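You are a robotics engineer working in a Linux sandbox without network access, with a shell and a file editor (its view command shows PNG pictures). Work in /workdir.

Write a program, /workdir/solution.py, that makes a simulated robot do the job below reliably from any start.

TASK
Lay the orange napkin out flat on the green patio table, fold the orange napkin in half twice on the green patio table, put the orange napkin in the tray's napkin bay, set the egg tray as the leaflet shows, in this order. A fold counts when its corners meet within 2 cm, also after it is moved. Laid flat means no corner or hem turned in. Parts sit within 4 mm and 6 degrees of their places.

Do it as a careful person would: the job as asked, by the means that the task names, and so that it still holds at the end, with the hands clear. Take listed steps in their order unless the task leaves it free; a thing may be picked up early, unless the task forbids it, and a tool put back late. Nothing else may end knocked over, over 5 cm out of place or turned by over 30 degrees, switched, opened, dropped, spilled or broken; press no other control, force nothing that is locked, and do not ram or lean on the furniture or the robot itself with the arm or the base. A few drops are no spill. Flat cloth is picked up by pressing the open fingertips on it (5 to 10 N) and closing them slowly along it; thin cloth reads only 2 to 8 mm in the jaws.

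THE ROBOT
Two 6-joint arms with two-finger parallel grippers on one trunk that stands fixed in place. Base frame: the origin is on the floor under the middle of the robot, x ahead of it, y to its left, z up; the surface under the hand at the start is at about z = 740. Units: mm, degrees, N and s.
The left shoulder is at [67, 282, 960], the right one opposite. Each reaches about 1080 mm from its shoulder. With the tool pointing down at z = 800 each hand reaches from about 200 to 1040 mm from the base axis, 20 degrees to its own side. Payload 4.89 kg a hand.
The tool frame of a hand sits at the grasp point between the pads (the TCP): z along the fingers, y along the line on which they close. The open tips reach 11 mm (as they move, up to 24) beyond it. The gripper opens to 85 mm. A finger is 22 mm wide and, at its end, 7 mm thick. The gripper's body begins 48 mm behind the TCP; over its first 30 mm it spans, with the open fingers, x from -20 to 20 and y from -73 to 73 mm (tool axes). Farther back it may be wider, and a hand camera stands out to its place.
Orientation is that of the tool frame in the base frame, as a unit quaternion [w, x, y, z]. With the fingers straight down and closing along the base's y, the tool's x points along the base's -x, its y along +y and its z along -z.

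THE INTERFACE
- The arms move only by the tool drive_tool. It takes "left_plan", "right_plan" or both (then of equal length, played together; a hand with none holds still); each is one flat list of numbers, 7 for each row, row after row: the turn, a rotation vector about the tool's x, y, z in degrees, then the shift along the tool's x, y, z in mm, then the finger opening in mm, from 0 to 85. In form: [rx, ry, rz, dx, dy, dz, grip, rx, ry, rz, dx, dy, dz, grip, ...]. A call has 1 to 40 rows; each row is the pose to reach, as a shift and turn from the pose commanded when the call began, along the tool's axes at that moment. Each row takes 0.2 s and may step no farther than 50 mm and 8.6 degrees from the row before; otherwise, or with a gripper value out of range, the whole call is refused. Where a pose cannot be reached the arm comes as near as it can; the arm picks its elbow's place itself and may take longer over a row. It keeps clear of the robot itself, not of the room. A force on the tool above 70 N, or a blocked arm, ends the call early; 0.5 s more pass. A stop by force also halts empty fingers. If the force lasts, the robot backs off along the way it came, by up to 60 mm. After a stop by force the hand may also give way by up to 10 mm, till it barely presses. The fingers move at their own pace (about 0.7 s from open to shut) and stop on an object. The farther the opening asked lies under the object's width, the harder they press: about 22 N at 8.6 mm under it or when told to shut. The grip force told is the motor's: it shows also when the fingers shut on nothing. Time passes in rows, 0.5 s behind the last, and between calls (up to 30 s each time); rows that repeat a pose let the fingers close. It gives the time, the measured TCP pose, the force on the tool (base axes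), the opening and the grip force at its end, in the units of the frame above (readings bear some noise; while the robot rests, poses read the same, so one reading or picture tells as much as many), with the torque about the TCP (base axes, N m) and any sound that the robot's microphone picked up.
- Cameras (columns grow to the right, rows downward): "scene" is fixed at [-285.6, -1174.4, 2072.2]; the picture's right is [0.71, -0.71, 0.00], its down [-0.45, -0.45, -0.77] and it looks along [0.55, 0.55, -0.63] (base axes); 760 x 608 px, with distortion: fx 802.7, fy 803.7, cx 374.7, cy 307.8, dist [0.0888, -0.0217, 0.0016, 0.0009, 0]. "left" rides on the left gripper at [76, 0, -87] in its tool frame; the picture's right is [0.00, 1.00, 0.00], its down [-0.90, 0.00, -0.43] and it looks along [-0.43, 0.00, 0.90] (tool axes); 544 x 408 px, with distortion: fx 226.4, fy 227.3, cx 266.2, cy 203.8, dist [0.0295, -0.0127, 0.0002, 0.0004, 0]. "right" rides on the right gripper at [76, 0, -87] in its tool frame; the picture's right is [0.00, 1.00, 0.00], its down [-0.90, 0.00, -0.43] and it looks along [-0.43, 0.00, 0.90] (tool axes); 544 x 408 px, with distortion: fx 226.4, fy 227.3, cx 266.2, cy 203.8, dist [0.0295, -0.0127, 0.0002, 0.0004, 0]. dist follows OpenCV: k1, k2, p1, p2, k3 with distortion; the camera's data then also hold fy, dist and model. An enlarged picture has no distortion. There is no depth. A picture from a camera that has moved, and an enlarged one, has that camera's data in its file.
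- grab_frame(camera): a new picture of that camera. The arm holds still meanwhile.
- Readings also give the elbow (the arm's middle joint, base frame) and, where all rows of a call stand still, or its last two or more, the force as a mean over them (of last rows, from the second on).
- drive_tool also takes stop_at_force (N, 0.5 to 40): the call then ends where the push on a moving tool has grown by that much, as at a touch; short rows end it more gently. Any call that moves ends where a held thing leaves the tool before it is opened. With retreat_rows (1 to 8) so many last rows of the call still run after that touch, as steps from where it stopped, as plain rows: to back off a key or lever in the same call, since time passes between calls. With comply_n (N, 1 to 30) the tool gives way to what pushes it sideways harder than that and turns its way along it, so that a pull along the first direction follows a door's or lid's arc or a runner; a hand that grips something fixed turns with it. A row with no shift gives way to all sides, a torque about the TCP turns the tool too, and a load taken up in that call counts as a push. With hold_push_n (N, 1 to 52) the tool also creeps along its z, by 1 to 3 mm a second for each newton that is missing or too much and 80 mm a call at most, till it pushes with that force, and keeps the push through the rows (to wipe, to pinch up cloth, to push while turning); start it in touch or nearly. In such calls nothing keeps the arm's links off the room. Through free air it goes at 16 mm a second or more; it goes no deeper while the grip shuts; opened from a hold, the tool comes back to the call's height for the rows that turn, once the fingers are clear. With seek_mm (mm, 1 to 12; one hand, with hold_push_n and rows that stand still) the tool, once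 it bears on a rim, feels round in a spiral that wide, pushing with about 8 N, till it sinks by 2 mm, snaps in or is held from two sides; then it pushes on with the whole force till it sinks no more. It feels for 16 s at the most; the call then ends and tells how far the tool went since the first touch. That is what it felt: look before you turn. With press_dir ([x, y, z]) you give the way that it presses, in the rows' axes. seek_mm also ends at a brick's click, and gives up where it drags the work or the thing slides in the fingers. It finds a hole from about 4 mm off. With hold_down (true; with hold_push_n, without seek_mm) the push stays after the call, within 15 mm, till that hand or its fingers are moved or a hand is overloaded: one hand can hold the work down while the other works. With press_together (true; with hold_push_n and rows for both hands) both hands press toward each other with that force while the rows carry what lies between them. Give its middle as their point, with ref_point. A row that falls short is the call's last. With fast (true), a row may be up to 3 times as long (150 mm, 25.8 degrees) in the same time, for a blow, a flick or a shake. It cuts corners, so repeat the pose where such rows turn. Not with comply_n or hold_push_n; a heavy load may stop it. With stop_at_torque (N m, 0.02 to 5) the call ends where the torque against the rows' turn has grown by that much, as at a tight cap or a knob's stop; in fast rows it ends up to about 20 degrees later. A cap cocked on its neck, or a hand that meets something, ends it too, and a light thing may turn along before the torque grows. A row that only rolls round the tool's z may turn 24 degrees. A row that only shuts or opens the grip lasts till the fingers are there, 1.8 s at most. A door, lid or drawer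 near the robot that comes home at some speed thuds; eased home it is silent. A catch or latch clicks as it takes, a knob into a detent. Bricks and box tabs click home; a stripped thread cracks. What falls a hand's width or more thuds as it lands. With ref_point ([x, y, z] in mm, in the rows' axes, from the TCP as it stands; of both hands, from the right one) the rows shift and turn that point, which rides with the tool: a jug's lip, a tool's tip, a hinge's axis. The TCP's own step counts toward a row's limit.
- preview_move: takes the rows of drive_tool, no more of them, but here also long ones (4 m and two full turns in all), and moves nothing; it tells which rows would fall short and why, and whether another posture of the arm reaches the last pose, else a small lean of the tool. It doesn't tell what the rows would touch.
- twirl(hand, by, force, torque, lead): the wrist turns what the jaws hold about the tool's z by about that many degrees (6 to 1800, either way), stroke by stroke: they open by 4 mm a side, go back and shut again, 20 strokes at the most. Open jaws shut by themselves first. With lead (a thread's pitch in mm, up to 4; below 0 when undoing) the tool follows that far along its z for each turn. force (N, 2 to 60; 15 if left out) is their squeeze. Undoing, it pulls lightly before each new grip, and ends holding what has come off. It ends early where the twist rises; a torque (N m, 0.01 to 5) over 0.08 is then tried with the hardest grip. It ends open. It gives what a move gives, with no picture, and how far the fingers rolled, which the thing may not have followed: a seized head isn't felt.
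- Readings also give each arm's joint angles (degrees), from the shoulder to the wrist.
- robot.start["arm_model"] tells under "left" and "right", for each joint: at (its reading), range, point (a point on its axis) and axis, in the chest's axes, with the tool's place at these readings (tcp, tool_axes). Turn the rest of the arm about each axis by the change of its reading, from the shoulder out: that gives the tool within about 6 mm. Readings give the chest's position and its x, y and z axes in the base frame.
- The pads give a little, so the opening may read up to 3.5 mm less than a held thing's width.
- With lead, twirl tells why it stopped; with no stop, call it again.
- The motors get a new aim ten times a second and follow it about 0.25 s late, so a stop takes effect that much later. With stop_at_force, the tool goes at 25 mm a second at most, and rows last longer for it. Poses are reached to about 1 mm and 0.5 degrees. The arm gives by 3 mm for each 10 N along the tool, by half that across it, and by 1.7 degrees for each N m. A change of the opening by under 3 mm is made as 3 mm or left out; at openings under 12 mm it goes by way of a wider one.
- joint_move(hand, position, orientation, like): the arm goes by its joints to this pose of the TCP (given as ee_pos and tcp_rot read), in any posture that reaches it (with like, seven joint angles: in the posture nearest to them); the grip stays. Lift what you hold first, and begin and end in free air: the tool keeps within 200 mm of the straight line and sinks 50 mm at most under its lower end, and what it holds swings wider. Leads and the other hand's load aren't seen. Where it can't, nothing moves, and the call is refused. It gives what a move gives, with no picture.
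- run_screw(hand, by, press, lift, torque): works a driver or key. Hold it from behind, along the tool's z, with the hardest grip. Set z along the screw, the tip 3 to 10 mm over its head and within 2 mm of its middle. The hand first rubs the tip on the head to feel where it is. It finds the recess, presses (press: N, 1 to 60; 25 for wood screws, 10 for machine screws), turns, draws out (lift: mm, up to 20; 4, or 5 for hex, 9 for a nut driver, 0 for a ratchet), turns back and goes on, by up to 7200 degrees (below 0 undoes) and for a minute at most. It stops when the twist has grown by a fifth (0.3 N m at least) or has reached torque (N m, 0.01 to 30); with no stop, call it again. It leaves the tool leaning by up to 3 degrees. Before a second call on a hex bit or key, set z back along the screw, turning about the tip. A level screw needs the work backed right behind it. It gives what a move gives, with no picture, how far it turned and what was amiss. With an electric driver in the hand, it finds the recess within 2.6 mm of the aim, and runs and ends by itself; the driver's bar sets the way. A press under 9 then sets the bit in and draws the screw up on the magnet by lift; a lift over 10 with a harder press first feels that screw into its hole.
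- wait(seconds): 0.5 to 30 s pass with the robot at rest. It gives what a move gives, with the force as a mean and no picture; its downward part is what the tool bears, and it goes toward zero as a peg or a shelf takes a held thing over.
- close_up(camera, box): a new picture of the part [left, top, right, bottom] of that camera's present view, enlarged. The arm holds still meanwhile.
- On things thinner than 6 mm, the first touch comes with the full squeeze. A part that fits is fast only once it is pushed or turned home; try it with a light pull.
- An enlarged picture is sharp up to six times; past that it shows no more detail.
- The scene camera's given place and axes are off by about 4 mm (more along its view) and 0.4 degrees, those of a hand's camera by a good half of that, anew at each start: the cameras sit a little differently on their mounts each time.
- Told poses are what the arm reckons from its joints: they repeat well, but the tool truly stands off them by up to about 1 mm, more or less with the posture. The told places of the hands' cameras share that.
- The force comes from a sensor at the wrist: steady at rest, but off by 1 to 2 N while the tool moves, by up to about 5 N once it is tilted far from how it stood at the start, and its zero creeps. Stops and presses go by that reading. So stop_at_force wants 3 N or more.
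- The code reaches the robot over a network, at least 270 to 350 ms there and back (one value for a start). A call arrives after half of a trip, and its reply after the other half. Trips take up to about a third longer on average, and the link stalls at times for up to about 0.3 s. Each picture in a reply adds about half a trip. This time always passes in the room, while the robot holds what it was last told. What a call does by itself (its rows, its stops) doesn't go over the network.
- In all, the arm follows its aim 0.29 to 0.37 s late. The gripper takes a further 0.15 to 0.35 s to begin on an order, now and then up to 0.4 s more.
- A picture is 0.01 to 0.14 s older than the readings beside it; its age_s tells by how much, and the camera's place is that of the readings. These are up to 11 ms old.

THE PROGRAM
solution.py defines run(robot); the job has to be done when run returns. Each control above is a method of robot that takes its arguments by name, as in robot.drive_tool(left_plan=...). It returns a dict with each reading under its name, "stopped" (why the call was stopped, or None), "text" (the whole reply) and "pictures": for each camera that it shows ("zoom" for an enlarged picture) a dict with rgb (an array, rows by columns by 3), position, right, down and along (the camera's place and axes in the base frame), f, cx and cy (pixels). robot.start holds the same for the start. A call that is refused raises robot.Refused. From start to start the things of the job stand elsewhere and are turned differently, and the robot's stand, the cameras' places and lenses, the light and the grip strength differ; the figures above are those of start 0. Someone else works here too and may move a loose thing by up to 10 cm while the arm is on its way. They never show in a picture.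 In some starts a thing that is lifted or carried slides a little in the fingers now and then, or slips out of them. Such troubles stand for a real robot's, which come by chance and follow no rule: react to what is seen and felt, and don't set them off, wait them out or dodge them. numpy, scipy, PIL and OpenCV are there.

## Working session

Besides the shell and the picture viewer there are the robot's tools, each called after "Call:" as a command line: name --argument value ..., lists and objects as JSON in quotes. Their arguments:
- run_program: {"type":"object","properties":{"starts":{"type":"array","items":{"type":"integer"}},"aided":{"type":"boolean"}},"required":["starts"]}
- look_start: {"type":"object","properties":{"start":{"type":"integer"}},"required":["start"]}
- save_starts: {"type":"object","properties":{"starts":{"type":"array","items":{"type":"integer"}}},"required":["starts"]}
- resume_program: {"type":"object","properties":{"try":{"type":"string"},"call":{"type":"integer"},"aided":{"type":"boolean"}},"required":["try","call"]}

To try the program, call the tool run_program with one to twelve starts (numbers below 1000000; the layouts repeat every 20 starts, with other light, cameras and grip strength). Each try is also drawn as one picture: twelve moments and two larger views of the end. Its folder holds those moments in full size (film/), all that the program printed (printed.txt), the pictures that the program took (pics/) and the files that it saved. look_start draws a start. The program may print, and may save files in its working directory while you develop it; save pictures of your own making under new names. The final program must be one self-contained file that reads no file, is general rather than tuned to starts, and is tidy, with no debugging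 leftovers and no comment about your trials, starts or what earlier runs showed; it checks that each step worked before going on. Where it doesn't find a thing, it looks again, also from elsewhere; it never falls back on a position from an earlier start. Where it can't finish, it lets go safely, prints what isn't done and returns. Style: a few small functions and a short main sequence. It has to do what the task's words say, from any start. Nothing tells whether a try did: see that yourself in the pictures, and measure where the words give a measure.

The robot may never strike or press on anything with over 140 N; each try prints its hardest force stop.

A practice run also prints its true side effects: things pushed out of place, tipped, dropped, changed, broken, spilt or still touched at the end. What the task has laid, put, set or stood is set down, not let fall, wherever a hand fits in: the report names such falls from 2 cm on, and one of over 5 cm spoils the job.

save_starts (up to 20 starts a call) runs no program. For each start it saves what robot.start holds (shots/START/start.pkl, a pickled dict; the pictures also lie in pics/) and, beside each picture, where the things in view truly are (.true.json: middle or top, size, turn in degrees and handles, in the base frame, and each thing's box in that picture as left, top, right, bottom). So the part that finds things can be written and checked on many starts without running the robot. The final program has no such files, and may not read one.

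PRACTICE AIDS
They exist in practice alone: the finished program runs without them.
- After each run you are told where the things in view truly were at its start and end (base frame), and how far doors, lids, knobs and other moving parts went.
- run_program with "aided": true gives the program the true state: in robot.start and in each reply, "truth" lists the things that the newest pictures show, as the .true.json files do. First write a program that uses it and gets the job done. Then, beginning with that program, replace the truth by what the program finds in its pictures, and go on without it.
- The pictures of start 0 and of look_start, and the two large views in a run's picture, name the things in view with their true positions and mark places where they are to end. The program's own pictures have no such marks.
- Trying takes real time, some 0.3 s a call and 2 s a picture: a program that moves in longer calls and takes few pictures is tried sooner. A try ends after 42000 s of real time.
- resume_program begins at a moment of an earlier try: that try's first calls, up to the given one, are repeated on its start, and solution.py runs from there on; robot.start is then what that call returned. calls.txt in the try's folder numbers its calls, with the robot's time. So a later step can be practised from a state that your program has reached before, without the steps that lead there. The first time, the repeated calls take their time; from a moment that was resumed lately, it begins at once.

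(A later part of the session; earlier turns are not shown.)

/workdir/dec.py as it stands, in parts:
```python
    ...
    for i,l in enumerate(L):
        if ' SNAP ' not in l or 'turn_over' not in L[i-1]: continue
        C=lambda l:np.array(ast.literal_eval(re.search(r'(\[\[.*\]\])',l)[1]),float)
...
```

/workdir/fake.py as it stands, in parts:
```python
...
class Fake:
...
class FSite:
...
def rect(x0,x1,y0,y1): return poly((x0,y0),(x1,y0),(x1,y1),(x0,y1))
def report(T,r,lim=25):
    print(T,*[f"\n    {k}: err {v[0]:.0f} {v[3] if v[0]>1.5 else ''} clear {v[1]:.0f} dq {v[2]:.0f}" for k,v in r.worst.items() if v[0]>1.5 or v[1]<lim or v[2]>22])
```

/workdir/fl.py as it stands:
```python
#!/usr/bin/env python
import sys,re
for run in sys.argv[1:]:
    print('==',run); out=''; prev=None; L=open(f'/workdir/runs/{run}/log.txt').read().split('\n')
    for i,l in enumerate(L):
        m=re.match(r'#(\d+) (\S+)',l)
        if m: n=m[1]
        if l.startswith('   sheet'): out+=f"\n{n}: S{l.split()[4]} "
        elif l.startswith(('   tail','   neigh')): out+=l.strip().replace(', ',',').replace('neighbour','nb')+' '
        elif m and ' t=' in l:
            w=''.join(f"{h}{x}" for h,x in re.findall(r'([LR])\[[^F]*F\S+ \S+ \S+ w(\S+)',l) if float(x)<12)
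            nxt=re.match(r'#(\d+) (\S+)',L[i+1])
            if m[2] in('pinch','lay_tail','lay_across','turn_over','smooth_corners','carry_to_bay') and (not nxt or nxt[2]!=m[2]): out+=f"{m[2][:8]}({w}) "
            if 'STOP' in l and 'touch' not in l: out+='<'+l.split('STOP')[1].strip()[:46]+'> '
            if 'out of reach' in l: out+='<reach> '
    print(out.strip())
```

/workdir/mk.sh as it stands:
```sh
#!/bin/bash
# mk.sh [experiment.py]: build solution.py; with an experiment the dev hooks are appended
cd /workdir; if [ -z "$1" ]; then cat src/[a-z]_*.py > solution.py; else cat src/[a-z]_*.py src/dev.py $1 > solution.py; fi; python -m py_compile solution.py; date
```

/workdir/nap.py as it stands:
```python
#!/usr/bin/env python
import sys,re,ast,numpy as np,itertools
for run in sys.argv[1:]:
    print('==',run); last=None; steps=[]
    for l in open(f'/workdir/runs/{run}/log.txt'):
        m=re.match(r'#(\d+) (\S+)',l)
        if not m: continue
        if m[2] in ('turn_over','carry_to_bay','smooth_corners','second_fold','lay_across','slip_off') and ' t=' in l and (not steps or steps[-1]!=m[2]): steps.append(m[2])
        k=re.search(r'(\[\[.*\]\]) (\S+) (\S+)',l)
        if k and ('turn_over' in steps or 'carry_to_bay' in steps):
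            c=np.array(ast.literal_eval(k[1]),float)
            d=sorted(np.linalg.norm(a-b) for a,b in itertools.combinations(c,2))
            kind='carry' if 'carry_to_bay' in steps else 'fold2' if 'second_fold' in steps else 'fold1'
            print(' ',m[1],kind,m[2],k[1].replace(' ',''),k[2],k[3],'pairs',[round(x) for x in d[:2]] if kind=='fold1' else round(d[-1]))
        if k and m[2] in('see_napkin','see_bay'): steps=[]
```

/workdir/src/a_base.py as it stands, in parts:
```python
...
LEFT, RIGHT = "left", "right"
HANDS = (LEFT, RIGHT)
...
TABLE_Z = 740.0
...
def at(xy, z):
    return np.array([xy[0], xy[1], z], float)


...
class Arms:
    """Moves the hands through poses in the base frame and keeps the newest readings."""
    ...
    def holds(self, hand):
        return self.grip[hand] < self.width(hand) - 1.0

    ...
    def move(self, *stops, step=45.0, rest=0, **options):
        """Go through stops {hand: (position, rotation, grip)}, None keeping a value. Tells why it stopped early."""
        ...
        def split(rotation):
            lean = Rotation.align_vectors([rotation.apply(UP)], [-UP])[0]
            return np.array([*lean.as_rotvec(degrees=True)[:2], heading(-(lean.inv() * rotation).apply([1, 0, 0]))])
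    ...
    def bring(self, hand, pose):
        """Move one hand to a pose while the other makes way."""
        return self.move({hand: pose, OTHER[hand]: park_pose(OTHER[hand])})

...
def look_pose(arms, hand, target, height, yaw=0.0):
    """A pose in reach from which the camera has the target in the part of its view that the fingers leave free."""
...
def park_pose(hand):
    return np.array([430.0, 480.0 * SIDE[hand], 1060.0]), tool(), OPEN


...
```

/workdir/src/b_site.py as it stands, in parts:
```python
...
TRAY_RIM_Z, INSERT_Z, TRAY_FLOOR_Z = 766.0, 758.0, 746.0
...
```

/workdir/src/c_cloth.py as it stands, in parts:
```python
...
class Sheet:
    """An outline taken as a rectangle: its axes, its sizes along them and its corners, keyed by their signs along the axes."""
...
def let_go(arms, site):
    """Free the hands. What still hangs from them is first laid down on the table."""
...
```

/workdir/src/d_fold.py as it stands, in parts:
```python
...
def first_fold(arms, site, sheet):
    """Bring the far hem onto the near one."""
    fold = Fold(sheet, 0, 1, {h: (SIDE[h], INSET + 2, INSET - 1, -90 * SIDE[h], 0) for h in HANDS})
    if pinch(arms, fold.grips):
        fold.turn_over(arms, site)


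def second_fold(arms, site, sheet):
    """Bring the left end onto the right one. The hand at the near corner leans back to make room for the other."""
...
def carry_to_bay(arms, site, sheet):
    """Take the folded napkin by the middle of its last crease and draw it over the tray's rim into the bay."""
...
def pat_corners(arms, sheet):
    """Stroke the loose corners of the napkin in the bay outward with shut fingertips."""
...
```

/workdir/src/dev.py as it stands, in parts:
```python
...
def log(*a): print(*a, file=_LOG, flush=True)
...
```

```bash
cd /workdir && cat > /tmp/k.py <<'EOF'
exec(open('/workdir/fake.py').read())
def see_corner(*a): return None
for T in [(680,120),(680,70),(730,-80),(780,20),(830,120),(830,70),(880,-80),(880,120)]:
    s=FSite(T); f,l=s.front,s.lane; m=s.spread[0]
    r=Fake(); a=Arms(r); a.move({h:park_pose(h) for h in HANDS})
    def see_napkin(arms,site):
        low, high = np.array([site.front - 25, site.lane - 260]), np.array([site.front + 450, site.lane + 220]); busy=arms.holds(LEFT)
        pose=look_pose(arms,RIGHT if busy else LEFT,at((low + high) / 2 - [40 * busy, 70 * busy], TABLE_Z),520)
        arms.move({RIGHT:pose}) if busy else arms.bring(LEFT,pose)
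    flat=rect(m-157,m+158,l-157,l+158)
    see_napkin(a,s); first_fold(a,s,Sheet(flat)); let_go(a,s); see_napkin(a,s); second_fold(a,s,Sheet(rect(m-157,m,l-157,l+158))); let_go(a,s)
    for CARRY in (0,1):
        see_napkin(a,s); carry_to_bay(a,s,Sheet(rect(m-157,m,l-157,l))); let_go(a,s)
    b=s.tray.bay; a.bring(LEFT, look_pose(a, LEFT, at(b, TRAY_FLOOR_Z), 380)); pat_corners(a,Sheet(rect(b[0]-79,b[0]+79,b[1]-79,b[1]+79)))
    report(T,r)
EOF
time python /tmp/k.py
```

```text
(680, 120)
(680, 70)
(730, -80)
(780, 20)
(830, 120)
(830, 70)
(880, -80)
(880, 120) 
    pinch/first_fold: err 2 ('r', [856.0, -9.0, 893.0], [19.0, 68.0, 20.0, 88.0, 90.0, -71.0]) clear 195 dq 20
real	0m13.532s
user	0m13.212s
sys	0m0.147s
```

```bash
cd /workdir && sed -i "s/'turn_over'/'swing'/g" nap.py dec.py fl.py && ./mk.sh e13.py
```

```text
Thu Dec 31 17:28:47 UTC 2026
```

Call:
run_program --starts '[0,2,10,12,13,16,18,19,1,7,6,9]' --aided true

```text
start 0: the program ran to its end; ended at 950 s after 375 calls; force stops 0; side effects: none; picture: runs/018_start0/film.png
truly, at the start (base frame, mm): orange napkin middle [758.0, 88.0, 759.0], its own corners [[736.0, 119.0, 741.0], [662.0, 52.0, 741.0], [827.0, 41.0, 743.0], [822.0, 161.0, 741.0]], 24% lying open; green patio table top [830.0, 20.0, 740.0], turned -90.0 degrees; tray's napkin bay top [749.0, 358.0, 746.0], turned -90.0 degrees; egg cup middle [898.0, -261.0, 762.0], turned 42.0 degrees; boiled egg middle [829.0, -152.0, 768.0], turned 159.0 degrees; egg cup middle [566.0, -128.0, 762.0], turned 35.0 degrees; boiled egg middle [707.0, -256.0, 768.0], turned -109.0 degrees; salt pot middle [631.0, -278.0, 767.0], turned 36.0 degrees; pepper pot middle [705.0, -164.0, 767.0], turned -84.0 degrees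; honey pot middle [526.0, -371.0, 762.0], turned -28.0 degrees; honey pot lid middle [703.0, -458.0, 756.0], turned -135.0 degrees; egg tray middle [688.0, 358.0, 753.0], turned -90.0 degrees
truly, at the end (base frame, mm): orange napkin middle [749.0, 366.0, 750.0], its own corners [[680.0, 282.0, 747.0], [678.0, 288.0, 751.0], [679.0, 289.0, 756.0], [673.0, 311.0, 761.0]], 26% lying open; green patio table top [830.0, 20.0, 740.0], turned -90.0 degrees; tray's napkin bay top [749.0, 358.0, 746.0], turned -90.0 degrees; egg cup middle [874.0, -325.0, 762.0], turned 45.0 degrees; boiled egg middle [913.0, -346.0, 768.0], turned 68.0 degrees; egg cup middle [549.0, -289.0, 762.0], turned 65.0 degrees; boiled egg middle [703.0, -332.0, 768.0], turned -79.0 degrees; salt pot middle [631.0, -278.0, 767.0], turned 36.0 degrees; pepper pot middle [619.0, -360.0, 767.0], turned -53.0 degrees; honey pot middle [526.0, -371.0, 762.0], turned -28.0 degrees; honey pot lid middle [703.0, -458.0, 756.0], turned -135.0 degrees; egg tray middle [688.0, 358.0, 753.0], turned -90.0 degrees; divider board middle [635.0, -713.0, 776.0], turned -90.0 degrees; cane plate middle [548.0, -760.0, 757.0], turned -90.0 degrees
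True True

start 2: the program ran to its end; ended at 1117 s after 411 calls; force stops 1, the hardest at 87 N; side effects: none; picture: runs/018_start2/film.png
truly, at the start (base frame, mm): orange napkin middle [588.0, 135.0, 758.0], its own corners [[568.0, 170.0, 741.0], [500.0, 118.0, 741.0], [657.0, 55.0, 741.0], [707.0, 146.0, 752.0]], 24% lying open; green patio table top [680.0, 120.0, 740.0], turned -90.0 degrees; tray's napkin bay top [599.0, 458.0, 746.0], turned -90.0 degrees; egg cup middle [692.0, -62.0, 762.0], turned 0.0 degrees; boiled egg middle [460.0, -30.0, 768.0], turned -3.0 degrees; egg cup middle [523.0, -249.0, 762.0], turned -174.0 degrees; boiled egg middle [536.0, -40.0, 768.0], turned -69.0 degrees; salt pot middle [367.0, -216.0, 767.0], turned -104.0 degrees; pepper pot middle [507.0, -184.0, 767.0], turned -33.0 degrees; honey pot middle [609.0, -350.0, 762.0], turned -89.0 degrees; honey pot lid middle [378.0, 26.0, 756.0], turned -165.0 degrees; leaflet middle [886.0, -191.0, 873.0], turned -94.0 degrees; egg tray middle [538.0, 458.0, 753.0], turned -90.0 degrees
truly, at the end (base frame, mm): orange napkin middle [530.0, 121.0, 752.0], its own corners [[602.0, 275.0, 758.0], [500.0, 129.0, 748.0], [579.0, -42.0, 741.0], [505.0, 78.0, 740.0]], 27% lying open; green patio table top [680.0, 120.0, 740.0], turned -90.0 degrees; tray's napkin bay top [599.0, 458.0, 746.0], turned -90.0 degrees; egg cup middle [707.0, -313.0, 762.0], turned -60.0 degrees; boiled egg middle [511.0, -341.0, 768.0], turned 12.0 degrees; egg cup middle [523.0, -249.0, 762.0], turned -174.0 degrees; boiled egg middle [441.0, -285.0, 768.0], turned -68.0 degrees; salt pot middle [367.0, -216.0, 767.0], turned -104.0 degrees; pepper pot middle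 [507.0, -184.0, 767.0], turned -33.0 degrees; honey pot middle [609.0, -350.0, 762.0], turned -89.0 degrees; honey pot lid middle [386.0, -355.0, 756.0], turned -165.0 degrees; divider board middle [485.0, -613.0, 776.0], turned -90.0 degrees; egg tray middle [538.0, 458.0, 753.0], turned -90.0 degrees; grooved shelf board middle [535.0, -660.0, 776.0], turned -90.0 degrees; cane plate middle [398.0, -660.0, 757.0], turned -90.0 degrees; divider board middle [485.0, -707.0, 776.0], turned -90.0 degrees
True True dev time limit

start 10: the program ran to its end; ended at 882 s after 336 calls; force stops 0; side effects: none; picture: runs/018_start10/film.png
truly, at the start (base frame, mm): orange napkin middle [737.0, 188.0, 760.0], its own corners [[707.0, 221.0, 741.0], [647.0, 138.0, 746.0], [801.0, 136.0, 741.0], [855.0, 250.0, 741.0]], 27% lying open; green patio table top [830.0, 120.0, 740.0], turned -90.0 degrees; tray's napkin bay top [749.0, 458.0, 746.0], turned -90.0 degrees; egg cup middle [663.0, -272.0, 762.0], turned 178.0 degrees; boiled egg middle [717.0, -127.0, 768.0], turned -30.0 degrees; egg cup middle [828.0, -41.0, 762.0], turned -64.0 degrees; boiled egg middle [569.0, -36.0, 768.0], turned -64.0 degrees; salt pot middle [700.0, -61.0, 767.0], turned 33.0 degrees; pepper pot middle [586.0, -136.0, 767.0], turned 97.0 degrees; honey pot middle [918.0, -87.0, 762.0], turned -10.0 degrees; honey pot lid middle [602.0, -399.0, 756.0], turned -1.0 degrees; egg tray middle [688.0, 458.0, 753.0], turned -90.0 degrees
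truly, at the end (base frame, mm): orange napkin middle [755.0, 458.0, 751.0], its own corners [[694.0, 364.0, 747.0], [701.0, 371.0, 762.0], [701.0, 375.0, 761.0], [692.0, 393.0, 764.0]], 25% lying open; green patio table top [830.0, 120.0, 740.0], turned -90.0 degrees; tray's napkin bay top [741.0, 448.0, 746.0], turned -91.0 degrees; egg cup middle [663.0, -272.0, 762.0], turned 178.0 degrees; boiled egg middle [707.0, -196.0, 760.0], turned -4.0 degrees; egg cup middle [898.0, -283.0, 762.0], turned -64.0 degrees; boiled egg middle [730.0, -326.0, 768.0], turned -64.0 degrees; salt pot middle [563.0, -270.0, 767.0], turned 92.0 degrees; pepper pot middle [590.0, -186.0, 767.0], turned 112.0 degrees; honey pot middle [899.0, -185.0, 762.0], turned -10.0 degrees; honey pot lid middle [602.0, -399.0, 756.0], turned -1.0 degrees; divider board middle [635.0, -613.0, 776.0], turned -90.0 degrees; cane plate middle [548.0, -660.0, 757.0], turned -90.0 degrees; egg tray middle [680.0, 449.0, 753.0], turned -91.0 degrees; divider board middle [635.0, -707.0, 776.0], turned -90.0 degrees; grooved shelf board middle [685.0, -660.0, 776.0], turned -90.0 degrees
True True

start 12: the program ran to its end; ended at 934 s after 338 calls; force stops 1, the hardest at 80 N; side effects: none; picture: runs/018_start12/film.png
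truly, at the start (base frame, mm): orange napkin middle [708.0, 123.0, 759.0], its own corners [[668.0, 151.0, 741.0], [614.0, 88.0, 747.0], [787.0, 81.0, 743.0], [813.0, 217.0, 741.0]], 28% lying open; green patio table top [830.0, 70.0, 740.0], turned -90.0 degrees; tray's napkin bay top [749.0, 408.0, 746.0], turned -90.0 degrees; egg cup middle [883.0, -248.0, 762.0], turned -86.0 degrees; boiled egg middle [693.0, -462.0, 768.0], turned -44.0 degrees; egg cup middle [876.0, -95.0, 762.0], turned 163.0 degrees; boiled egg middle [759.0, -76.0, 768.0], turned -84.0 degrees; salt pot middle [610.0, -71.0, 767.0], turned 27.0 degrees; pepper pot middle [657.0, -296.0, 767.0], turned -106.0 degrees; honey pot middle [582.0, -277.0, 762.0], turned -54.0 degrees; honey pot lid middle [835.0, -365.0, 756.0], turned -165.0 degrees; egg tray middle [688.0, 408.0, 753.0], turned -90.0 degrees
truly, at the end (base frame, mm): orange napkin middle [764.0, 416.0, 752.0], its own corners [[718.0, 316.0, 747.0], [710.0, 358.0, 763.0], [707.0, 328.0, 747.0], [702.0, 354.0, 753.0]], 25% lying open; green patio table top [830.0, 70.0, 740.0], turned -90.0 degrees; tray's napkin bay top [749.0, 408.0, 746.0], turned -90.0 degrees; egg cup middle [883.0, -248.0, 762.0], turned -86.0 degrees; boiled egg middle [693.0, -462.0, 768.0], turned -44.0 degrees; egg cup middle [913.0, -337.0, 762.0], turned 148.0 degrees; boiled egg middle [730.0, -351.0, 768.0], turned -69.0 degrees; salt pot middle [548.0, -365.0, 767.0], turned 41.0 degrees; pepper pot middle [657.0, -296.0, 767.0], turned -106.0 degrees; honey pot middle [582.0, -277.0, 762.0], turned -54.0 degrees; honey pot lid middle [835.0, -365.0, 756.0], turned -165.0 degrees; divider board middle [635.0, -663.0, 776.0], turned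 -90.0 degrees; egg tray middle [688.0, 408.0, 753.0], turned -90.0 degrees; cane plate middle [548.0, -710.0, 757.0], turned -90.0 degrees; grooved shelf board middle [685.0, -710.0, 776.0], turned -90.0 degrees; divider board middle [635.0, -757.0, 776.0], turned -90.0 degrees
True

start 13: the program ran to its end; ended at 667 s after 261 calls; force stops 0; side effects: none; picture: runs/018_start13/film.png
truly, at the start (base frame, mm): orange napkin middle [619.0, -37.0, 760.0], its own corners [[587.0, 0.0, 741.0], [530.0, -61.0, 741.0], [699.0, -73.0, 751.0], [718.0, 34.0, 751.0]], 23% lying open; green patio table top [730.0, -80.0, 740.0], turned -90.0 degrees; tray's napkin bay top [649.0, 258.0, 746.0], turned -90.0 degrees; egg cup middle [728.0, -580.0, 762.0], turned -74.0 degrees; boiled egg middle [793.0, -312.0, 768.0], turned -133.0 degrees; egg cup middle [782.0, -493.0, 762.0], turned 68.0 degrees; boiled egg middle [644.0, -397.0, 768.0], turned 132.0 degrees; salt pot middle [688.0, -221.0, 767.0], turned 74.0 degrees; pepper pot middle [509.0, -591.0, 767.0], turned 98.0 degrees; honey pot middle [551.0, -443.0, 762.0], turned -13.0 degrees; honey pot lid middle [643.0, -483.0, 756.0], turned 18.0 degrees; egg tray middle [588.0, 258.0, 753.0], turned -90.0 degrees; leaflet middle [945.0, -349.0, 873.0], turned -90.0 degrees
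truly, at the end (base frame, mm): orange napkin middle [478.0, 230.0, 767.0], its own corners [[490.0, 164.0, 769.0], [467.0, 158.0, 761.0], [467.0, 135.0, 779.0], [517.0, 168.0, 758.0]], 17% lying open; green patio table top [730.0, -80.0, 740.0], turned -90.0 degrees; tray's napkin bay top [649.0, 258.0, 746.0], turned -90.0 degrees; egg cup middle [728.0, -580.0, 762.0], turned -74.0 degrees; boiled egg middle [633.0, -570.0, 768.0], turned -103.0 degrees; egg cup middle [782.0, -493.0, 762.0], turned 68.0 degrees; boiled egg middle [644.0, -397.0, 768.0], turned 132.0 degrees; salt pot middle [479.0, -386.0, 767.0], turned 104.0 degrees; pepper pot middle [509.0, -591.0, 767.0], turned 98.0 degrees; honey pot middle [551.0, -443.0, 762.0], turned -13.0 degrees; honey pot lid middle [643.0, -483.0, 756.0], turned 18.0 degrees; egg tray middle [588.0, 258.0, 753.0], turned -90.0 degrees
True the napkin does not lie flat

start 16: the program ran to its end; ended at 1103 s after 395 calls; force stops 0; side effects: none; picture: runs/018_start16/film.png
truly, at the start (base frame, mm): orange napkin middle [597.0, 110.0, 758.0], its own corners [[560.0, 148.0, 741.0], [507.0, 48.0, 741.0], [670.0, 57.0, 746.0], [714.0, 188.0, 741.0]], 31% lying open; green patio table top [730.0, 70.0, 740.0], turned -90.0 degrees; tray's napkin bay top [649.0, 408.0, 746.0], turned -90.0 degrees; egg cup middle [634.0, -77.0, 762.0], turned -1.0 degrees; boiled egg middle [643.0, -198.0, 768.0], turned -36.0 degrees; egg cup middle [617.0, -427.0, 762.0], turned -66.0 degrees; boiled egg middle [760.0, -286.0, 768.0], turned 59.0 degrees; salt pot middle [769.0, -25.0, 767.0], turned -33.0 degrees; pepper pot middle [567.0, -213.0, 767.0], turned -30.0 degrees; honey pot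 middle [720.0, -388.0, 762.0], turned -10.0 degrees; honey pot lid middle [574.0, -296.0, 756.0], turned 158.0 degrees; egg tray middle [588.0, 408.0, 753.0], turned -90.0 degrees; leaflet middle [940.0, -196.0, 873.0], turned -85.0 degrees
truly, at the end (base frame, mm): orange napkin middle [573.0, 78.0, 742.0], its own corners [[721.0, -78.0, 749.0], [726.0, 223.0, 745.0], [418.0, 228.0, 741.0], [428.0, -68.0, 750.0]], 94% lying open; green patio table top [730.0, 70.0, 740.0], turned -90.0 degrees; tray's napkin bay top [649.0, 408.0, 746.0], turned -90.0 degrees; egg cup middle [494.0, -336.0, 762.0], turned -17.0 degrees; boiled egg middle [479.0, -239.0, 768.0], turned -36.0 degrees; egg cup middle [617.0, -427.0, 762.0], turned -66.0 degrees; boiled egg middle [760.0, -286.0, 768.0], turned 59.0 degrees; salt pot middle [787.0, -447.0, 767.0], turned -33.0 degrees; pepper pot middle [567.0, -213.0, 767.0], turned -30.0 degrees; honey pot middle [720.0, -388.0, 762.0], turned -10.0 degrees; honey pot lid middle [574.0, -296.0, 756.0], turned 158.0 degrees; egg tray middle [588.0, 408.0, 753.0], turned -90.0 degrees; divider board middle [535.0, -663.0, 776.0], turned -90.0 degrees; cane plate middle [448.0, -710.0, 757.0], turned -90.0 degrees; grooved shelf board middle [585.0, -710.0, 776.0], turned -90.0 degrees; divider board middle [535.0, -757.0, 776.0], turned -90.0 degrees
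True dev time limit

start 18: the program ran to its end; ended at 910 s after 366 calls; force stops 1, the hardest at 79 N; side effects: none; picture: runs/018_start18/film.png
truly, at the start (base frame, mm): orange napkin middle [631.0, 76.0, 759.0], its own corners [[610.0, 116.0, 741.0], [546.0, 49.0, 741.0], [708.0, 30.0, 743.0], [696.0, 176.0, 741.0]], 27% lying open; green patio table top [680.0, 70.0, 740.0], turned -90.0 degrees; tray's napkin bay top [599.0, 408.0, 746.0], turned -90.0 degrees; egg cup middle [511.0, -463.0, 762.0], turned -79.0 degrees; boiled egg middle [597.0, -164.0, 768.0], turned 131.0 degrees; egg cup middle [521.0, -70.0, 762.0], turned 59.0 degrees; boiled egg middle [440.0, -297.0, 768.0], turned -179.0 degrees; salt pot middle [429.0, -227.0, 767.0], turned -73.0 degrees; pepper pot middle [410.0, -83.0, 767.0], turned -147.0 degrees; honey pot middle [651.0, -404.0, 762.0], turned 31.0 degrees; honey pot lid middle [531.0, -272.0, 756.0], turned 28.0 degrees; egg tray middle [538.0, 408.0, 753.0], turned -90.0 degrees; leaflet middle [872.0, -226.0, 873.0], turned -87.0 degrees
truly, at the end (base frame, mm): orange napkin middle [465.0, 318.0, 763.0], its own corners [[451.0, 447.0, 750.0], [415.0, 424.0, 750.0], [436.0, 156.0, 750.0], [446.0, 203.0, 767.0]], 30% lying open; green patio table top [680.0, 70.0, 740.0], turned -90.0 degrees; tray's napkin bay top [556.0, 197.0, 746.0], turned -123.0 degrees; egg cup middle [511.0, -463.0, 762.0], turned -79.0 degrees; boiled egg middle [571.0, -349.0, 768.0], turned 131.0 degrees; egg cup middle [486.0, -363.0, 762.0], turned 29.0 degrees; boiled egg middle [440.0, -297.0, 768.0], turned -179.0 degrees; salt pot middle [429.0, -227.0, 767.0], turned -73.0 degrees; pepper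 pot middle [403.0, -377.0, 767.0], turned -132.0 degrees; honey pot middle [651.0, -404.0, 762.0], turned 31.0 degrees; honey pot lid middle [531.0, -272.0, 756.0], turned 28.0 degrees; divider board middle [485.0, -663.0, 776.0], turned -90.0 degrees; grooved shelf board middle [535.0, -710.0, 776.0], turned -90.0 degrees; cane plate middle [398.0, -710.0, 757.0], turned -90.0 degrees; egg tray middle [504.0, 231.0, 753.0], turned -123.0 degrees; plain shelf board middle [585.0, -710.0, 776.0], turned -90.0 degrees
True True the napkin does not lie flat

start 19: the program ran to its end; ended at 1057 s after 389 calls; force stops 0; side effects: none; picture: runs/018_start19/film.png
truly, at the start (base frame, mm): orange napkin middle [598.0, 4.0, 758.0], its own corners [[576.0, 34.0, 741.0], [526.0, -36.0, 741.0], [689.0, -49.0, 741.0], [653.0, 80.0, 749.0]], 20% lying open; green patio table top [730.0, -30.0, 740.0], turned -90.0 degrees; tray's napkin bay top [649.0, 308.0, 746.0], turned -90.0 degrees; egg cup middle [470.0, -184.0, 762.0], turned -168.0 degrees; boiled egg middle [697.0, -178.0, 768.0], turned 21.0 degrees; egg cup middle [601.0, -314.0, 762.0], turned 21.0 degrees; boiled egg middle [754.0, -525.0, 768.0], turned 169.0 degrees; salt pot middle [524.0, -315.0, 767.0], turned 41.0 degrees; pepper pot middle [605.0, -225.0, 767.0], turned 113.0 degrees; honey pot middle [784.0, -333.0, 762.0], turned -180.0 degrees; honey pot lid middle [450.0, -368.0, 756.0], turned 95.0 degrees; egg tray middle [588.0, 308.0, 753.0], turned -90.0 degrees; leaflet middle [941.0, -217.0, 873.0], turned -96.0 degrees
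truly, at the end (base frame, mm): orange napkin middle [634.0, 248.0, 758.0], its own corners [[566.0, 211.0, 751.0], [623.0, 130.0, 743.0], [659.0, 113.0, 741.0], [590.0, 240.0, 786.0]], 27% lying open; green patio table top [730.0, -30.0, 740.0], turned -90.0 degrees; tray's napkin bay top [649.0, 308.0, 746.0], turned -90.0 degrees; egg cup middle [466.0, -449.0, 762.0], turned 163.0 degrees; boiled egg middle [677.0, -464.0, 768.0], turned 36.0 degrees; egg cup middle [601.0, -314.0, 762.0], turned 21.0 degrees; boiled egg middle [754.0, -525.0, 768.0], turned 169.0 degrees; salt pot middle [524.0, -315.0, 767.0], turned 41.0 degrees; pepper pot middle [564.0, -394.0, 767.0], turned 23.0 degrees; honey pot middle [784.0, -333.0, 762.0], turned -180.0 degrees; honey pot lid middle [450.0, -368.0, 756.0], turned 95.0 degrees; egg tray middle [588.0, 308.0, 753.0], turned -90.0 degrees; divider board middle [535.0, -763.0, 776.0], turned -90.0 degrees
True True

start 1: the program ran to its end; ended at 1142 s after 416 calls; force stops 0; side effects: none; picture: runs/018_start1/film.png
truly, at the start (base frame, mm): orange napkin middle [694.0, -81.0, 756.0], its own corners [[658.0, -47.0, 741.0], [610.0, -135.0, 742.0], [801.0, -84.0, 741.0], [722.0, 0.0, 741.0]], 28% lying open; green patio table top [730.0, -80.0, 740.0], turned -90.0 degrees; tray's napkin bay top [649.0, 258.0, 746.0], turned -90.0 degrees; egg cup middle [533.0, -228.0, 762.0], turned 173.0 degrees; boiled egg middle [456.0, -435.0, 768.0], turned -179.0 degrees; egg cup middle [737.0, -547.0, 762.0], turned -38.0 degrees; boiled egg middle [784.0, -363.0, 768.0], turned -27.0 degrees; salt pot middle [664.0, -261.0, 767.0], turned -60.0 degrees; pepper pot middle [445.0, -353.0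, 767.0], turned 97.0 degrees; honey pot middle [779.0, -162.0, 762.0], turned -106.0 degrees; honey pot lid middle [588.0, -435.0, 756.0], turned 102.0 degrees; egg tray middle [588.0, 258.0, 753.0], turned -90.0 degrees; leaflet middle [944.0, -339.0, 873.0], turned -94.0 degrees
truly, at the end (base frame, mm): orange napkin middle [522.0, -85.0, 743.0], its own corners [[436.0, 49.0, 742.0], [459.0, -238.0, 751.0], [476.0, -238.0, 751.0], [445.0, 41.0, 752.0]], 49% lying open; green patio table top [730.0, -80.0, 740.0], turned -90.0 degrees; tray's napkin bay top [649.0, 258.0, 746.0], turned -90.0 degrees; egg cup middle [438.0, -528.0, 762.0], turned -172.0 degrees; boiled egg middle [456.0, -435.0, 768.0], turned -179.0 degrees; egg cup middle [737.0, -547.0, 762.0], turned -38.0 degrees; boiled egg middle [784.0, -363.0, 768.0], turned -27.0 degrees; salt pot middle [647.0, -514.0, 767.0], turned 0.0 degrees; pepper pot middle [522.0, -499.0, 767.0], turned 127.0 degrees; honey pot middle [802.0, -598.0, 762.0], turned -46.0 degrees; honey pot lid middle [588.0, -435.0, 756.0], turned 102.0 degrees; egg tray middle [588.0, 258.0, 753.0], turned -90.0 degrees; divider board middle [535.0, -813.0, 776.0], turned -90.0 degrees
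True dev time limit

start 7: the program ran to its end; ended at 1201 s after 445 calls; force stops 0; side effects: none; picture: runs/018_start7/film.png
truly, at the start (base frame, mm): orange napkin middle [709.0, 138.0, 760.0], its own corners [[697.0, 175.0, 741.0], [626.0, 145.0, 741.0], [784.0, 44.0, 741.0], [802.0, 190.0, 750.0]], 23% lying open; green patio table top [780.0, 120.0, 740.0], turned -90.0 degrees; tray's napkin bay top [699.0, 458.0, 746.0], turned -90.0 degrees; egg cup middle [588.0, -198.0, 762.0], turned -80.0 degrees; boiled egg middle [645.0, -96.0, 760.0], turned -86.0 degrees; egg cup middle [624.0, -50.0, 762.0], turned -111.0 degrees; boiled egg middle [532.0, -69.0, 768.0], turned -165.0 degrees; salt pot middle [575.0, -269.0, 767.0], turned 108.0 degrees; pepper pot middle [503.0, -285.0, 767.0], turned -119.0 degrees; honey pot middle [632.0, -333.0, 762.0], turned -160.0 degrees; honey pot lid middle [767.0, -310.0, 756.0], turned 52.0 degrees; egg tray middle [638.0, 458.0, 753.0], turned -90.0 degrees; leaflet middle [957.0, -229.0, 873.0], turned -98.0 degrees; divider board middle [585.0, -613.0, 776.0], turned -90.0 degrees
truly, at the end (base frame, mm): orange napkin middle [551.0, 14.0, 744.0], its own corners [[472.0, -67.0, 746.0], [612.0, 69.0, 750.0], [475.0, -55.0, 756.0], [495.0, -44.0, 745.0]], 25% lying open; green patio table top [780.0, 120.0, 740.0], turned -90.0 degrees; tray's napkin bay top [699.0, 458.0, 746.0], turned -90.0 degrees; egg cup middle [588.0, -198.0, 762.0], turned -80.0 degrees; boiled egg middle [709.0, -369.0, 760.0], turned -175.0 degrees; egg cup middle [653.0, -246.0, 762.0], turned -35.0 degrees; boiled egg middle [499.0, -190.0, 768.0], turned 165.0 degrees; salt pot middle [575.0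, -269.0, 767.0], turned 108.0 degrees; pepper pot middle [503.0, -285.0, 767.0], turned -119.0 degrees; honey pot middle [632.0, -333.0, 762.0], turned -160.0 degrees; honey pot lid middle [767.0, -310.0, 756.0], turned 52.0 degrees; divider board middle [585.0, -613.0, 776.0], turned -90.0 degrees; egg tray middle [638.0, 458.0, 753.0], turned -90.0 degrees; cane plate middle [498.0, -660.0, 757.0], turned -90.0 degrees; grooved shelf board middle [635.0, -660.0, 776.0], turned -90.0 degrees; divider board middle [585.0, -707.0, 776.0], turned -90.0 degrees
True dev time limit

start 6: the program ran to its end; ended at 1173 s after 423 calls; force stops 0; side effects: none; picture: runs/018_start6/film.png
truly, at the start (base frame, mm): orange napkin middle [834.0, -14.0, 760.0], its own corners [[801.0, 9.0, 741.0], [784.0, -101.0, 741.0], [921.0, -27.0, 741.0], [938.0, 55.0, 741.0]], 25% lying open; green patio table top [880.0, -80.0, 740.0], turned -90.0 degrees; tray's napkin bay top [799.0, 258.0, 746.0], turned -90.0 degrees; egg cup middle [704.0, -330.0, 762.0], turned -99.0 degrees; boiled egg middle [809.0, -227.0, 768.0], turned -131.0 degrees; egg cup middle [605.0, -270.0, 762.0], turned 107.0 degrees; boiled egg middle [853.0, -513.0, 768.0], turned -166.0 degrees; salt pot middle [578.0, -551.0, 767.0], turned 155.0 degrees; pepper pot middle [923.0, -189.0, 767.0], turned 147.0 degrees; honey pot middle [767.0, -527.0, 762.0], turned 144.0 degrees; honey pot lid middle [701.0, -237.0, 756.0], turned 3.0 degrees; egg tray middle [738.0, 258.0, 753.0], turned -90.0 degrees; divider board middle [685.0, -813.0, 776.0], turned -90.0 degrees
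truly, at the end (base frame, mm): orange napkin middle [695.0, -95.0, 742.0], its own corners [[839.0, 70.0, 741.0], [844.0, -218.0, 749.0], [552.0, -260.0, 748.0], [540.0, 38.0, 748.0]], 97% lying open; green patio table top [880.0, -80.0, 740.0], turned -90.0 degrees; tray's napkin bay top [751.0, 289.0, 746.0], turned -63.0 degrees; egg cup middle [707.0, -390.0, 762.0], turned -54.0 degrees; boiled egg middle [932.0, -557.0, 768.0], turned -115.0 degrees; egg cup middle [610.0, -390.0, 762.0], turned 107.0 degrees; boiled egg middle [853.0, -513.0, 768.0], turned -166.0 degrees; salt pot middle [578.0, -551.0, 767.0], turned 155.0 degrees; pepper pot middle [848.0, -600.0, 767.0], turned 170.0 degrees; honey pot middle [767.0, -527.0, 762.0], turned 144.0 degrees; honey pot lid middle [679.0, -474.0, 756.0], turned 18.0 degrees
True dev time limit

start 9: the program ran to its end; ended at 1057 s after 345 calls; force stops 1, the hardest at 84 N; side effects: none; picture: runs/018_start9/film.png
truly, at the start (base frame, mm): orange napkin middle [802.0, 105.0, 759.0], its own corners [[771.0, 142.0, 741.0], [744.0, 42.0, 741.0], [854.0, 83.0, 745.0], [826.0, 196.0, 741.0]], 23% lying open; green patio table top [830.0, 70.0, 740.0], turned -90.0 degrees; tray's napkin bay top [749.0, 408.0, 746.0], turned -90.0 degrees; egg cup middle [595.0, -169.0, 762.0], turned -101.0 degrees; boiled egg middle [743.0, -139.0, 768.0], turned 28.0 degrees; egg cup middle [819.0, -340.0, 762.0], turned 116.0 degrees; boiled egg middle [562.0, -243.0, 768.0], turned 174.0 degrees; salt pot middle [582.0, -77.0, 767.0], turned -130.0 degrees; pepper pot middle [867.0, -211.0, 767.0], turned -84.0 degrees; honey pot middle [763.0, -425.0, 762.0], turned -169.0 degrees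; honey pot lid middle [692.0, -275.0, 756.0], turned -159.0 degrees; egg tray middle [688.0, 408.0, 753.0], turned -90.0 degrees
truly, at the end (base frame, mm): orange napkin middle [614.0, 58.0, 759.0], its own corners [[752.0, 37.0, 744.0], [558.0, 102.0, 745.0], [598.0, -38.0, 748.0], [595.0, 93.0, 747.0]], 20% lying open; green patio table top [830.0, 70.0, 740.0], turned -90.0 degrees; tray's napkin bay top [749.0, 408.0, 746.0], turned -90.0 degrees; egg cup middle [593.0, -323.0, 762.0], turned -162.0 degrees; boiled egg middle [690.0, -364.0, 768.0], turned 13.0 degrees; egg cup middle [819.0, -340.0, 762.0], turned 116.0 degrees; boiled egg middle [562.0, -243.0, 768.0], turned 174.0 degrees; salt pot middle [537.0, -392.0, 767.0], turned -130.0 degrees; pepper pot middle [873.0, -406.0, 767.0], turned -84.0 degrees; honey pot middle [763.0, -425.0, 762.0], turned -169.0 degrees; honey pot lid middle [692.0, -275.0, 756.0], turned -159.0 degrees; divider board middle [635.0, -663.0, 776.0], turned -90.0 degrees; egg tray middle [688.0, 408.0, 753.0], turned -90.0 degrees; cane plate middle [548.0, -710.0, 757.0], turned -90.0 degrees; grooved shelf board middle [685.0, -710.0, 776.0], turned -90.0 degrees; divider board middle [635.0, -757.0, 776.0], turned -90.0 degrees
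dev time limit
```

```bash
cd /workdir && R=$(for s in 0 2 10 12 13 16 18 19 1 7 6 9; do echo 018_start$s; done); cat > cy.py <<'EOF'
#!/usr/bin/env python
"""per cycle: results after each fold / carry"""
import sys,re,ast,numpy as np,itertools
for run in sys.argv[1:]:
    print('==',run); steps=[]; L=open(f'/workdir/runs/{run}/log.txt').read().split('\n')
    for i,l in enumerate(L):
        if l.startswith('CYCLE'): print(' ',l)
        m=re.match(r'#(\d+) (\S+)',l)
        if not m: continue
        if ' t=' in l and (not steps or steps[-1]!=m[2]): steps.append(m[2])
        if 'STOP' in l and 'touch' not in l: print('    STOP',m[1],m[2],l.split('STOP')[1][:70])
        k=re.search(r'(\[\[.*\]\]) (\S+) (\S+)',l)
        if k and m[2] in('see_napkin','see_bay'):
            c=np.array(ast.literal_eval(k[1]),float)
            d=sorted(np.linalg.norm(a-b) for a,b in itertools.combinations(c,2))
            kind='pat' if 'pat_corners' in steps else 'carry' if 'carry_to_bay' in steps else 'fold2' if 'second_fold' in steps else 'fold1' if 'swing' in steps else None
            sh=L[i+1].split('turn')[0].replace('   sheet','') if L[i+1].startswith('   sheet') else ''
            if kind: print('   ',m[1],kind,'' if 'slip_off' in steps or kind=='pat' else 'ABORT',k[1].replace(' ',''),k[3],'=>',[round(x) for x in d[:2]] if kind=='fold1' else round(d[-1]),sh.replace(', ',','))
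            steps=[]
EOF
chmod +x cy.py; ./cy.py $R
```

```text
== 018_start0
  CYCLE 0 0 (0.22, 0.22) (34, 1.4, 14)
    144 fold1  [[503,-126,741],[513,-125,747],[516,186,741],[517,187,745]] 755.0 => [4, 12]  [159,321] area 0.474 gap 10 blunt 5 
    170 fold2  [[505,-127,741],[514,-124,748],[519,-114,754],[516,-130,759]] 770.0 => 23  [159,168] area 0.25 gap 16 blunt 12 
    183 carry  [[660,288,749],[671,289,754],[687,303,757],[693,287,763]] 777.0 => 36  [174,166] area 0.255 gap 28 blunt 28 
    188 pat  [[656,287,747],[669,287,752],[687,303,757],[693,287,763]] 777.0 => 40  [176,165] area 0.256 gap 27 blunt 27 
  CYCLE 1 1 (0.36, 0.11) (39, 1.4, 14)
    330 fold1  [[522,-142,741],[519,-138,748],[498,166,755],[493,167,741]] 755.0 => [9, 15]  [159,321] area 0.498 gap 8 blunt 6 
    356 fold2  [[521,-144,741],[518,-143,747],[523,-144,757],[521,-117,763]] 765.0 => 35  [164,167] area 0.256 gap 12 blunt 5 
    369 carry  [[681,282,747],[678,289,752],[680,295,761],[676,320,764]] 772.0 => 42  [155,163] area 0.237 gap 13 blunt 8 
    374 pat  [[680,282,747],[678,288,751],[679,289,756],[673,311,761]] 773.0 => 33  [156,163] area 0.237 gap 13 blunt 9 
== 018_start2
  CYCLE 0 1 (0.22, 0.22) (34, 1.4, 14)
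    123 fold1  [[420,280,746],[389,-27,756],[353,-27,741],[396,281,741]] 756.0 => [25, 39]  [145,326] area 0.445 gap 9 blunt 5 
    149 fold2  [[386,-46,747],[403,-27,746],[357,-27,741],[515,67,743]] 765.0 => 184  [151,167] area 0.232 gap 17 blunt 11 
    162 carry  [[570,379,753],[576,394,754],[526,394,747],[680,512,754]] 775.0 => 194  [149,166] area 0.213 gap 16 blunt 16 
    167 pat  [[571,379,749],[576,393,752],[526,394,747],[680,511,754]] 775.0 => 194  [150,164] area 0.215 gap 14 blunt 14 
  CYCLE 1 0 (0.36, 0.11) (39, 1.4, 14)
    272 fold1  [[361,-55,742],[423,-50,758],[409,255,744],[384,255,741]] 760.0 => [25, 64]  [142,330] area 0.443 gap 10 blunt 6 
    STOP 277 pinch  stopped in row 13 (left hand): the force on the tool passed its limit
    298 fold2  [[365,-58,743],[433,-52,745],[407,-62,757],[514,83,749]] 779.0 => 205  [150,165] area 0.231 gap 13 blunt 11 
    311 carry  [[528,381,748],[606,387,751],[563,371,757],[676,532,751]] 778.0 => 211  [149,176] area 0.227 gap 16 blunt 15 
    316 pat  [[528,381,748],[606,386,751],[564,369,756],[673,519,747]] 769.0 => 200  [145,174] area 0.225 gap 18 blunt 12 
  CYCLE 2 1 (0.22, 0.22) (34, 1.4, 8)
== 018_start10
    STOP 29 carry  stopped in row 8 (right hand): the held thing left the tool
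    STOP 73 carry  stopped in row 6 (right hand): the held thing left the tool
  CYCLE 0 0 (0.36, 0.11) (34, 1.4, 14)
    144 fold1  [[516,-20,743],[513,-21,742],[494,293,741],[497,283,742]] 757.0 => [3, 10]  [159,325] area 0.503 gap 9 blunt 5 
    170 fold2  [[515,-20,741],[514,-19,741],[515,-6,761],[516,-8,760]] 761.0 => 24  [163,163] area 0.254 gap 12 blunt 7 
    183 carry  [[774,288,741],[666,383,747],[672,396,757],[763,297,761]] 785.0 => 149  [189,224] area 0.306 gap 69 blunt 45 
    188 pat  [[751,270,741],[650,370,747],[647,379,758],[738,273,752]] 787.0 => 152  [205,207] area 0.288 gap 93 blunt 62 
  CYCLE 1 1 (0.22, 0.22) (39, 1.4, 14)
    291 fold1  [[504,-32,741],[528,-23,759],[511,272,749],[502,275,741]] 759.0 => [12, 31]  [159,326] area 0.501 gap 11 blunt 6 
    317 fold2  [[511,-31,741],[526,-28,757],[523,-25,765],[516,-2,763]] 765.0 => 37  [162,162] area 0.256 gap 7 blunt 6 
    330 carry  [[694,365,747],[708,377,765],[705,379,768],[694,406,766]] 772.0 => 45  [162,164] area 0.245 gap 13 blunt 11 
    335 pat  [[694,364,747],[701,371,762],[701,375,761],[692,393,764]] 772.0 => 34  [162,164] area 0.245 gap 12 blunt 10 
== 018_start12
  CYCLE 0 1 (0.36, 0.11) (34, 1.4, 14)
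    STOP 218 slide_off  stopped in row 5 (right hand): the force on the tool passed its limit
    293 fold1  [[523,201,754],[520,198,742],[532,-111,741],[530,-90,751]] 756.0 => [13, 23]  [157,325] area 0.487 gap 16 blunt 12 
    319 fold2  [[544,-114,743],[547,-91,767],[535,-112,741],[533,-90,750]] 768.0 => 36  [159,166] area 0.248 gap 17 blunt 17 
    332 carry  [[721,325,747],[712,364,771],[707,328,747],[702,354,755]] 775.0 => 47  [159,161] area 0.232 gap 15 blunt 14 
    337 pat  [[718,316,747],[710,358,763],[707,328,747],[702,354,753]] 775.0 => 46  [162,163] area 0.233 gap 17 blunt 17 
== 018_start13
  CYCLE 0 0 (0.22, 0.22) (39, 1.4, 14)
    105 fold1  [[416,88,741],[419,-225,742],[415,-222,741],[439,88,751]] 755.0 => [5, 25]  [159,322] area 0.497 gap 7 blunt 5 
    131 fold2  [[419,-217,762],[424,-226,741],[418,-225,741],[436,-235,748]] 764.0 => 28  [164,166] area 0.257 gap 15 blunt 12 
    144 carry  [[558,221,764],[595,182,748],[568,189,750],[580,190,753]] 769.0 => 56  [165,162] area 0.238 gap 17 blunt 12 
    149 pat  [[524,206,771],[595,182,747],[568,185,747],[535,181,755]] 779.0 => 79  [201,181] area 0.282 gap 55 blunt 52 
  CYCLE 1 1 (0.36, 0.11) (34, 1.4, 8)
== 018_start16
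  CYCLE 0 1 (0.22, 0.22) (39, 1.4, 14)
    161 fold1  [[443,-107,741],[439,207,748],[446,202,755],[446,-102,742]] 755.0 => [6, 11]  [151,323] area 0.465 gap 10 blunt 9 
    187 fold2  [[442,-108,741],[539,29,751],[451,-104,750],[440,-106,741]] 767.0 => 168  [156,163] area 0.236 gap 11 blunt 11 
    200 carry  [[589,321,748],[677,474,776],[607,333,754],[592,326,748]] 776.0 => 179  [161,156] area 0.223 gap 17 blunt 11 
    205 pat  [[588,320,748],[673,473,770],[603,328,754],[592,326,748]] 773.0 => 176  [160,155] area 0.223 gap 17 blunt 12 
  CYCLE 1 0 (0.36, 0.11) (34, 1.4, 8)
    STOP 315 lay_across  stopped in row 4 (left hand): the held thing left the tool
    STOP 343 lay_across  stopped in row 5 (right hand): the held thing left the tool
== 018_start18
  CYCLE 0 0 (0.36, 0.11) (39, 1.4, 14)
    110 fold1  [[382,-80,742],[379,-75,742],[368,239,741],[371,226,742]] 757.0 => [6, 13]  [159,322] area 0.499 gap 9 blunt 5 
    STOP 115 pinch  stopped in row 10 (left hand): the force on the tool passed its limit
    129 fold2 ABORT [[385,-76,742],[381,-71,742],[367,240,741],[375,214,741]] 757.0 => 317  [160,317] area 0.491 gap 14 blunt 11 
    155 fold2  [[383,-74,741],[381,-70,741],[393,-60,766],[404,-72,753]] 766.0 => 30  [165,162] area 0.253 gap 16 blunt 16 
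    168 carry  [[608,241,741],[532,327,749],[517,359,768],[627,255,757]] 786.0 => 152  [153,256] area 0.293 gap 50 blunt 36 
    173 pat  [[600,231,741],[527,323,749],[512,353,768],[621,247,753]] 789.0 => 153  [153,249] area 0.287 gap 49 blunt 33 
  CYCLE 1 1 (0.22, 0.22) (34, 1.4, 8)
    231 fold1  [[403,-65,747],[400,-55,748],[384,249,741],[383,238,743]] 754.0 => [10, 11]  [159,320] area 0.495 gap 12 blunt 9 
    257 fold2  [[396,-75,742],[393,-68,742],[394,-49,761],[393,-52,762]] 762.0 => 32  [164,161] area 0.251 gap 11 blunt 6 
    270 carry  [[524,327,751],[525,330,750],[506,371,765],[524,347,767]] 767.0 => 50  [174,170] area 0.254 gap 20 blunt 20 
    275 pat  [[523,325,750],[524,328,749],[498,362,760],[516,337,766]] 766.0 => 46  [184,167] area 0.264 gap 24 blunt 23 
  CYCLE 2 0 (0.36, 0.11) (34, 1.4, 14)
== 018_start19
  CYCLE 0 1 (0.36, 0.11) (39, 1.4, 14)
    120 fold1  [[440,-180,753],[451,-183,741],[401,127,744],[403,125,745]] 754.0 => [3, 17]  [160,327] area 0.495 gap 13 blunt 5 
    146 fold2  [[437,-180,751],[453,-182,741],[439,-157,760],[447,-176,759]] 765.0 => 34  [164,164] area 0.249 gap 14 blunt 11 
    159 carry  [[583,216,757],[600,215,747],[576,244,763],[592,212,756]] 773.0 => 41  [162,168] area 0.239 gap 18 blunt 13 
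    164 pat  [[581,215,754],[600,214,747],[570,235,756],[581,205,754]] 772.0 => 38  [167,172] area 0.249 gap 19 blunt 16 
  CYCLE 1 0 (0.22, 0.22) (34, 1.4, 8)
    STOP 253 lay_across  stopped in row 4 (right hand): the held thing left the tool
    344 fold1  [[422,-186,750],[427,-185,748],[417,125,752],[417,120,741]] 763.0 => [5, 12]  [158,323] area 0.489 gap 12 blunt 8 
    370 fold2  [[419,-187,747],[417,-180,747],[421,-183,762],[465,-135,760]] 764.0 => 71  [162,161] area 0.246 gap 13 blunt 8 
    383 carry  [[578,223,751],[632,144,741],[675,133,741],[618,242,785]] 785.0 => 133  [147,220] area 0.252 gap 40 blunt 34 
    388 pat  [[566,211,751],[623,130,743],[659,113,741],[590,240,786]] 786.0 => 151  [143,207] area 0.23 gap 40 blunt 35 
== 018_start1
  CYCLE 0 0 (0.22, 0.22) (34, 1.4, 8)
    191 fold1  [[431,63,763],[431,65,751],[428,-246,742],[422,-227,752]] 763.0 => [12, 22]  [161,327] area 0.503 gap 16 blunt 11 
    217 fold2  [[438,-250,748],[441,-235,757],[432,-247,741],[427,-229,751]] 765.0 => 24  [162,168] area 0.255 gap 15 blunt 15 
    230 carry  [[576,186,756],[589,209,768],[582,173,749],[573,201,754]] 774.0 => 41  [158,166] area 0.243 gap 15 blunt 15 
    235 pat  [[574,180,747],[566,189,755],[582,171,747],[567,196,750]] 767.0 => 29  [165,160] area 0.244 gap 14 blunt 10 
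  CYCLE 1 1 (0.36, 0.11) (34, 1.4, 14)
    408 fold1  [[434,62,741],[460,-240,751],[477,-240,751],[443,52,747]] 757.0 => [15, 17]  [162,324] area 0.509 gap 11 blunt 7 
== 018_start7
  CYCLE 0 1 (0.22, 0.22) (34, 1.4, 8)
    STOP 58 lay_tail  stopped in row 4 (left hand): the held thing left the tool
    STOP 121 swing  stopped in row 4 (right hand): the held thing left the tool [[760, -2
    126 fold1 ABORT [[772,-20,753],[470,-24,741],[465,293,741],[773,288,755]] 757.0 => [302, 308]  [315,322] area 0.982 gap 9 blunt 4 
    STOP 133 swing  stopped in row 6 (right hand): the held thing left the tool [[774, -1
    138 fold1 ABORT [[775,-11,754],[474,-23,741],[462,292,741],[773,298,742]] 754.0 => [302, 309]  [318,322] area 0.986 gap 10 blunt 6 
    158 fold1  [[480,-18,744],[479,-23,741],[452,291,741],[462,289,755]] 755.0 => [6, 17]  [160,326] area 0.499 gap 10 blunt 5 
    184 fold2  [[482,-20,741],[488,-23,741],[500,-12,769],[508,-22,769]] 772.0 => 38  [163,169] area 0.254 gap 22 blunt 21 
    197 carry  [[614,389,747],[617,388,747],[614,417,758],[629,391,757]] 768.0 => 31  [169,167] area 0.249 gap 18 blunt 17 
    202 pat  [[615,389,747],[617,388,747],[611,419,752],[618,387,750]] 767.0 => 33  [168,170] area 0.25 gap 18 blunt 18 
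  CYCLE 1 0 (0.36, 0.11) (34, 1.4, 14)
    STOP 337 lay_tail  stopped in row 3 (left hand): the held thing left the tool
    412 fold1  [[467,-57,747],[459,250,741],[454,247,741],[488,-35,754]] 761.0 => [6, 31]  [161,323] area 0.494 gap 11 blunt 7 
    438 fold2  [[471,-57,746],[612,80,750],[475,-43,757],[494,-34,746]] 767.0 => 197  [162,163] area 0.253 gap 12 blunt 11 
== 018_start6
  CYCLE 0 0 (0.36, 0.11) (34, 1.4, 8)
    119 fold1  [[549,97,741],[554,91,742],[557,-213,746],[550,-217,743]] 752.0 => [8, 9]  [161,324] area 0.509 gap 6 blunt 3 
    145 fold2  [[558,-208,764],[560,-219,762],[551,-211,742],[551,-216,741]] 764.0 => 25  [164,172] area 0.266 gap 17 blunt 13 
    158 carry  [[724,198,760],[824,102,747],[808,100,741],[736,175,747]] 792.0 => 139  [149,224] area 0.259 gap 40 blunt 30 
    163 pat  [[697,186,758],[803,78,751],[795,83,741],[714,166,747]] 800.0 => 151  [157,207] area 0.245 gap 47 blunt 23 
  CYCLE 1 1 (0.22, 0.22) (34, 1.4, 14)
    STOP 233 lay_tail  stopped in row 6 (left hand): the held thing left the tool
== 018_start9
  CYCLE 0 1 (0.36, 0.11) (34, 1.4, 8)
    STOP 290 slide_off  stopped in row 5 (right hand): the force on the tool passed its limit
```

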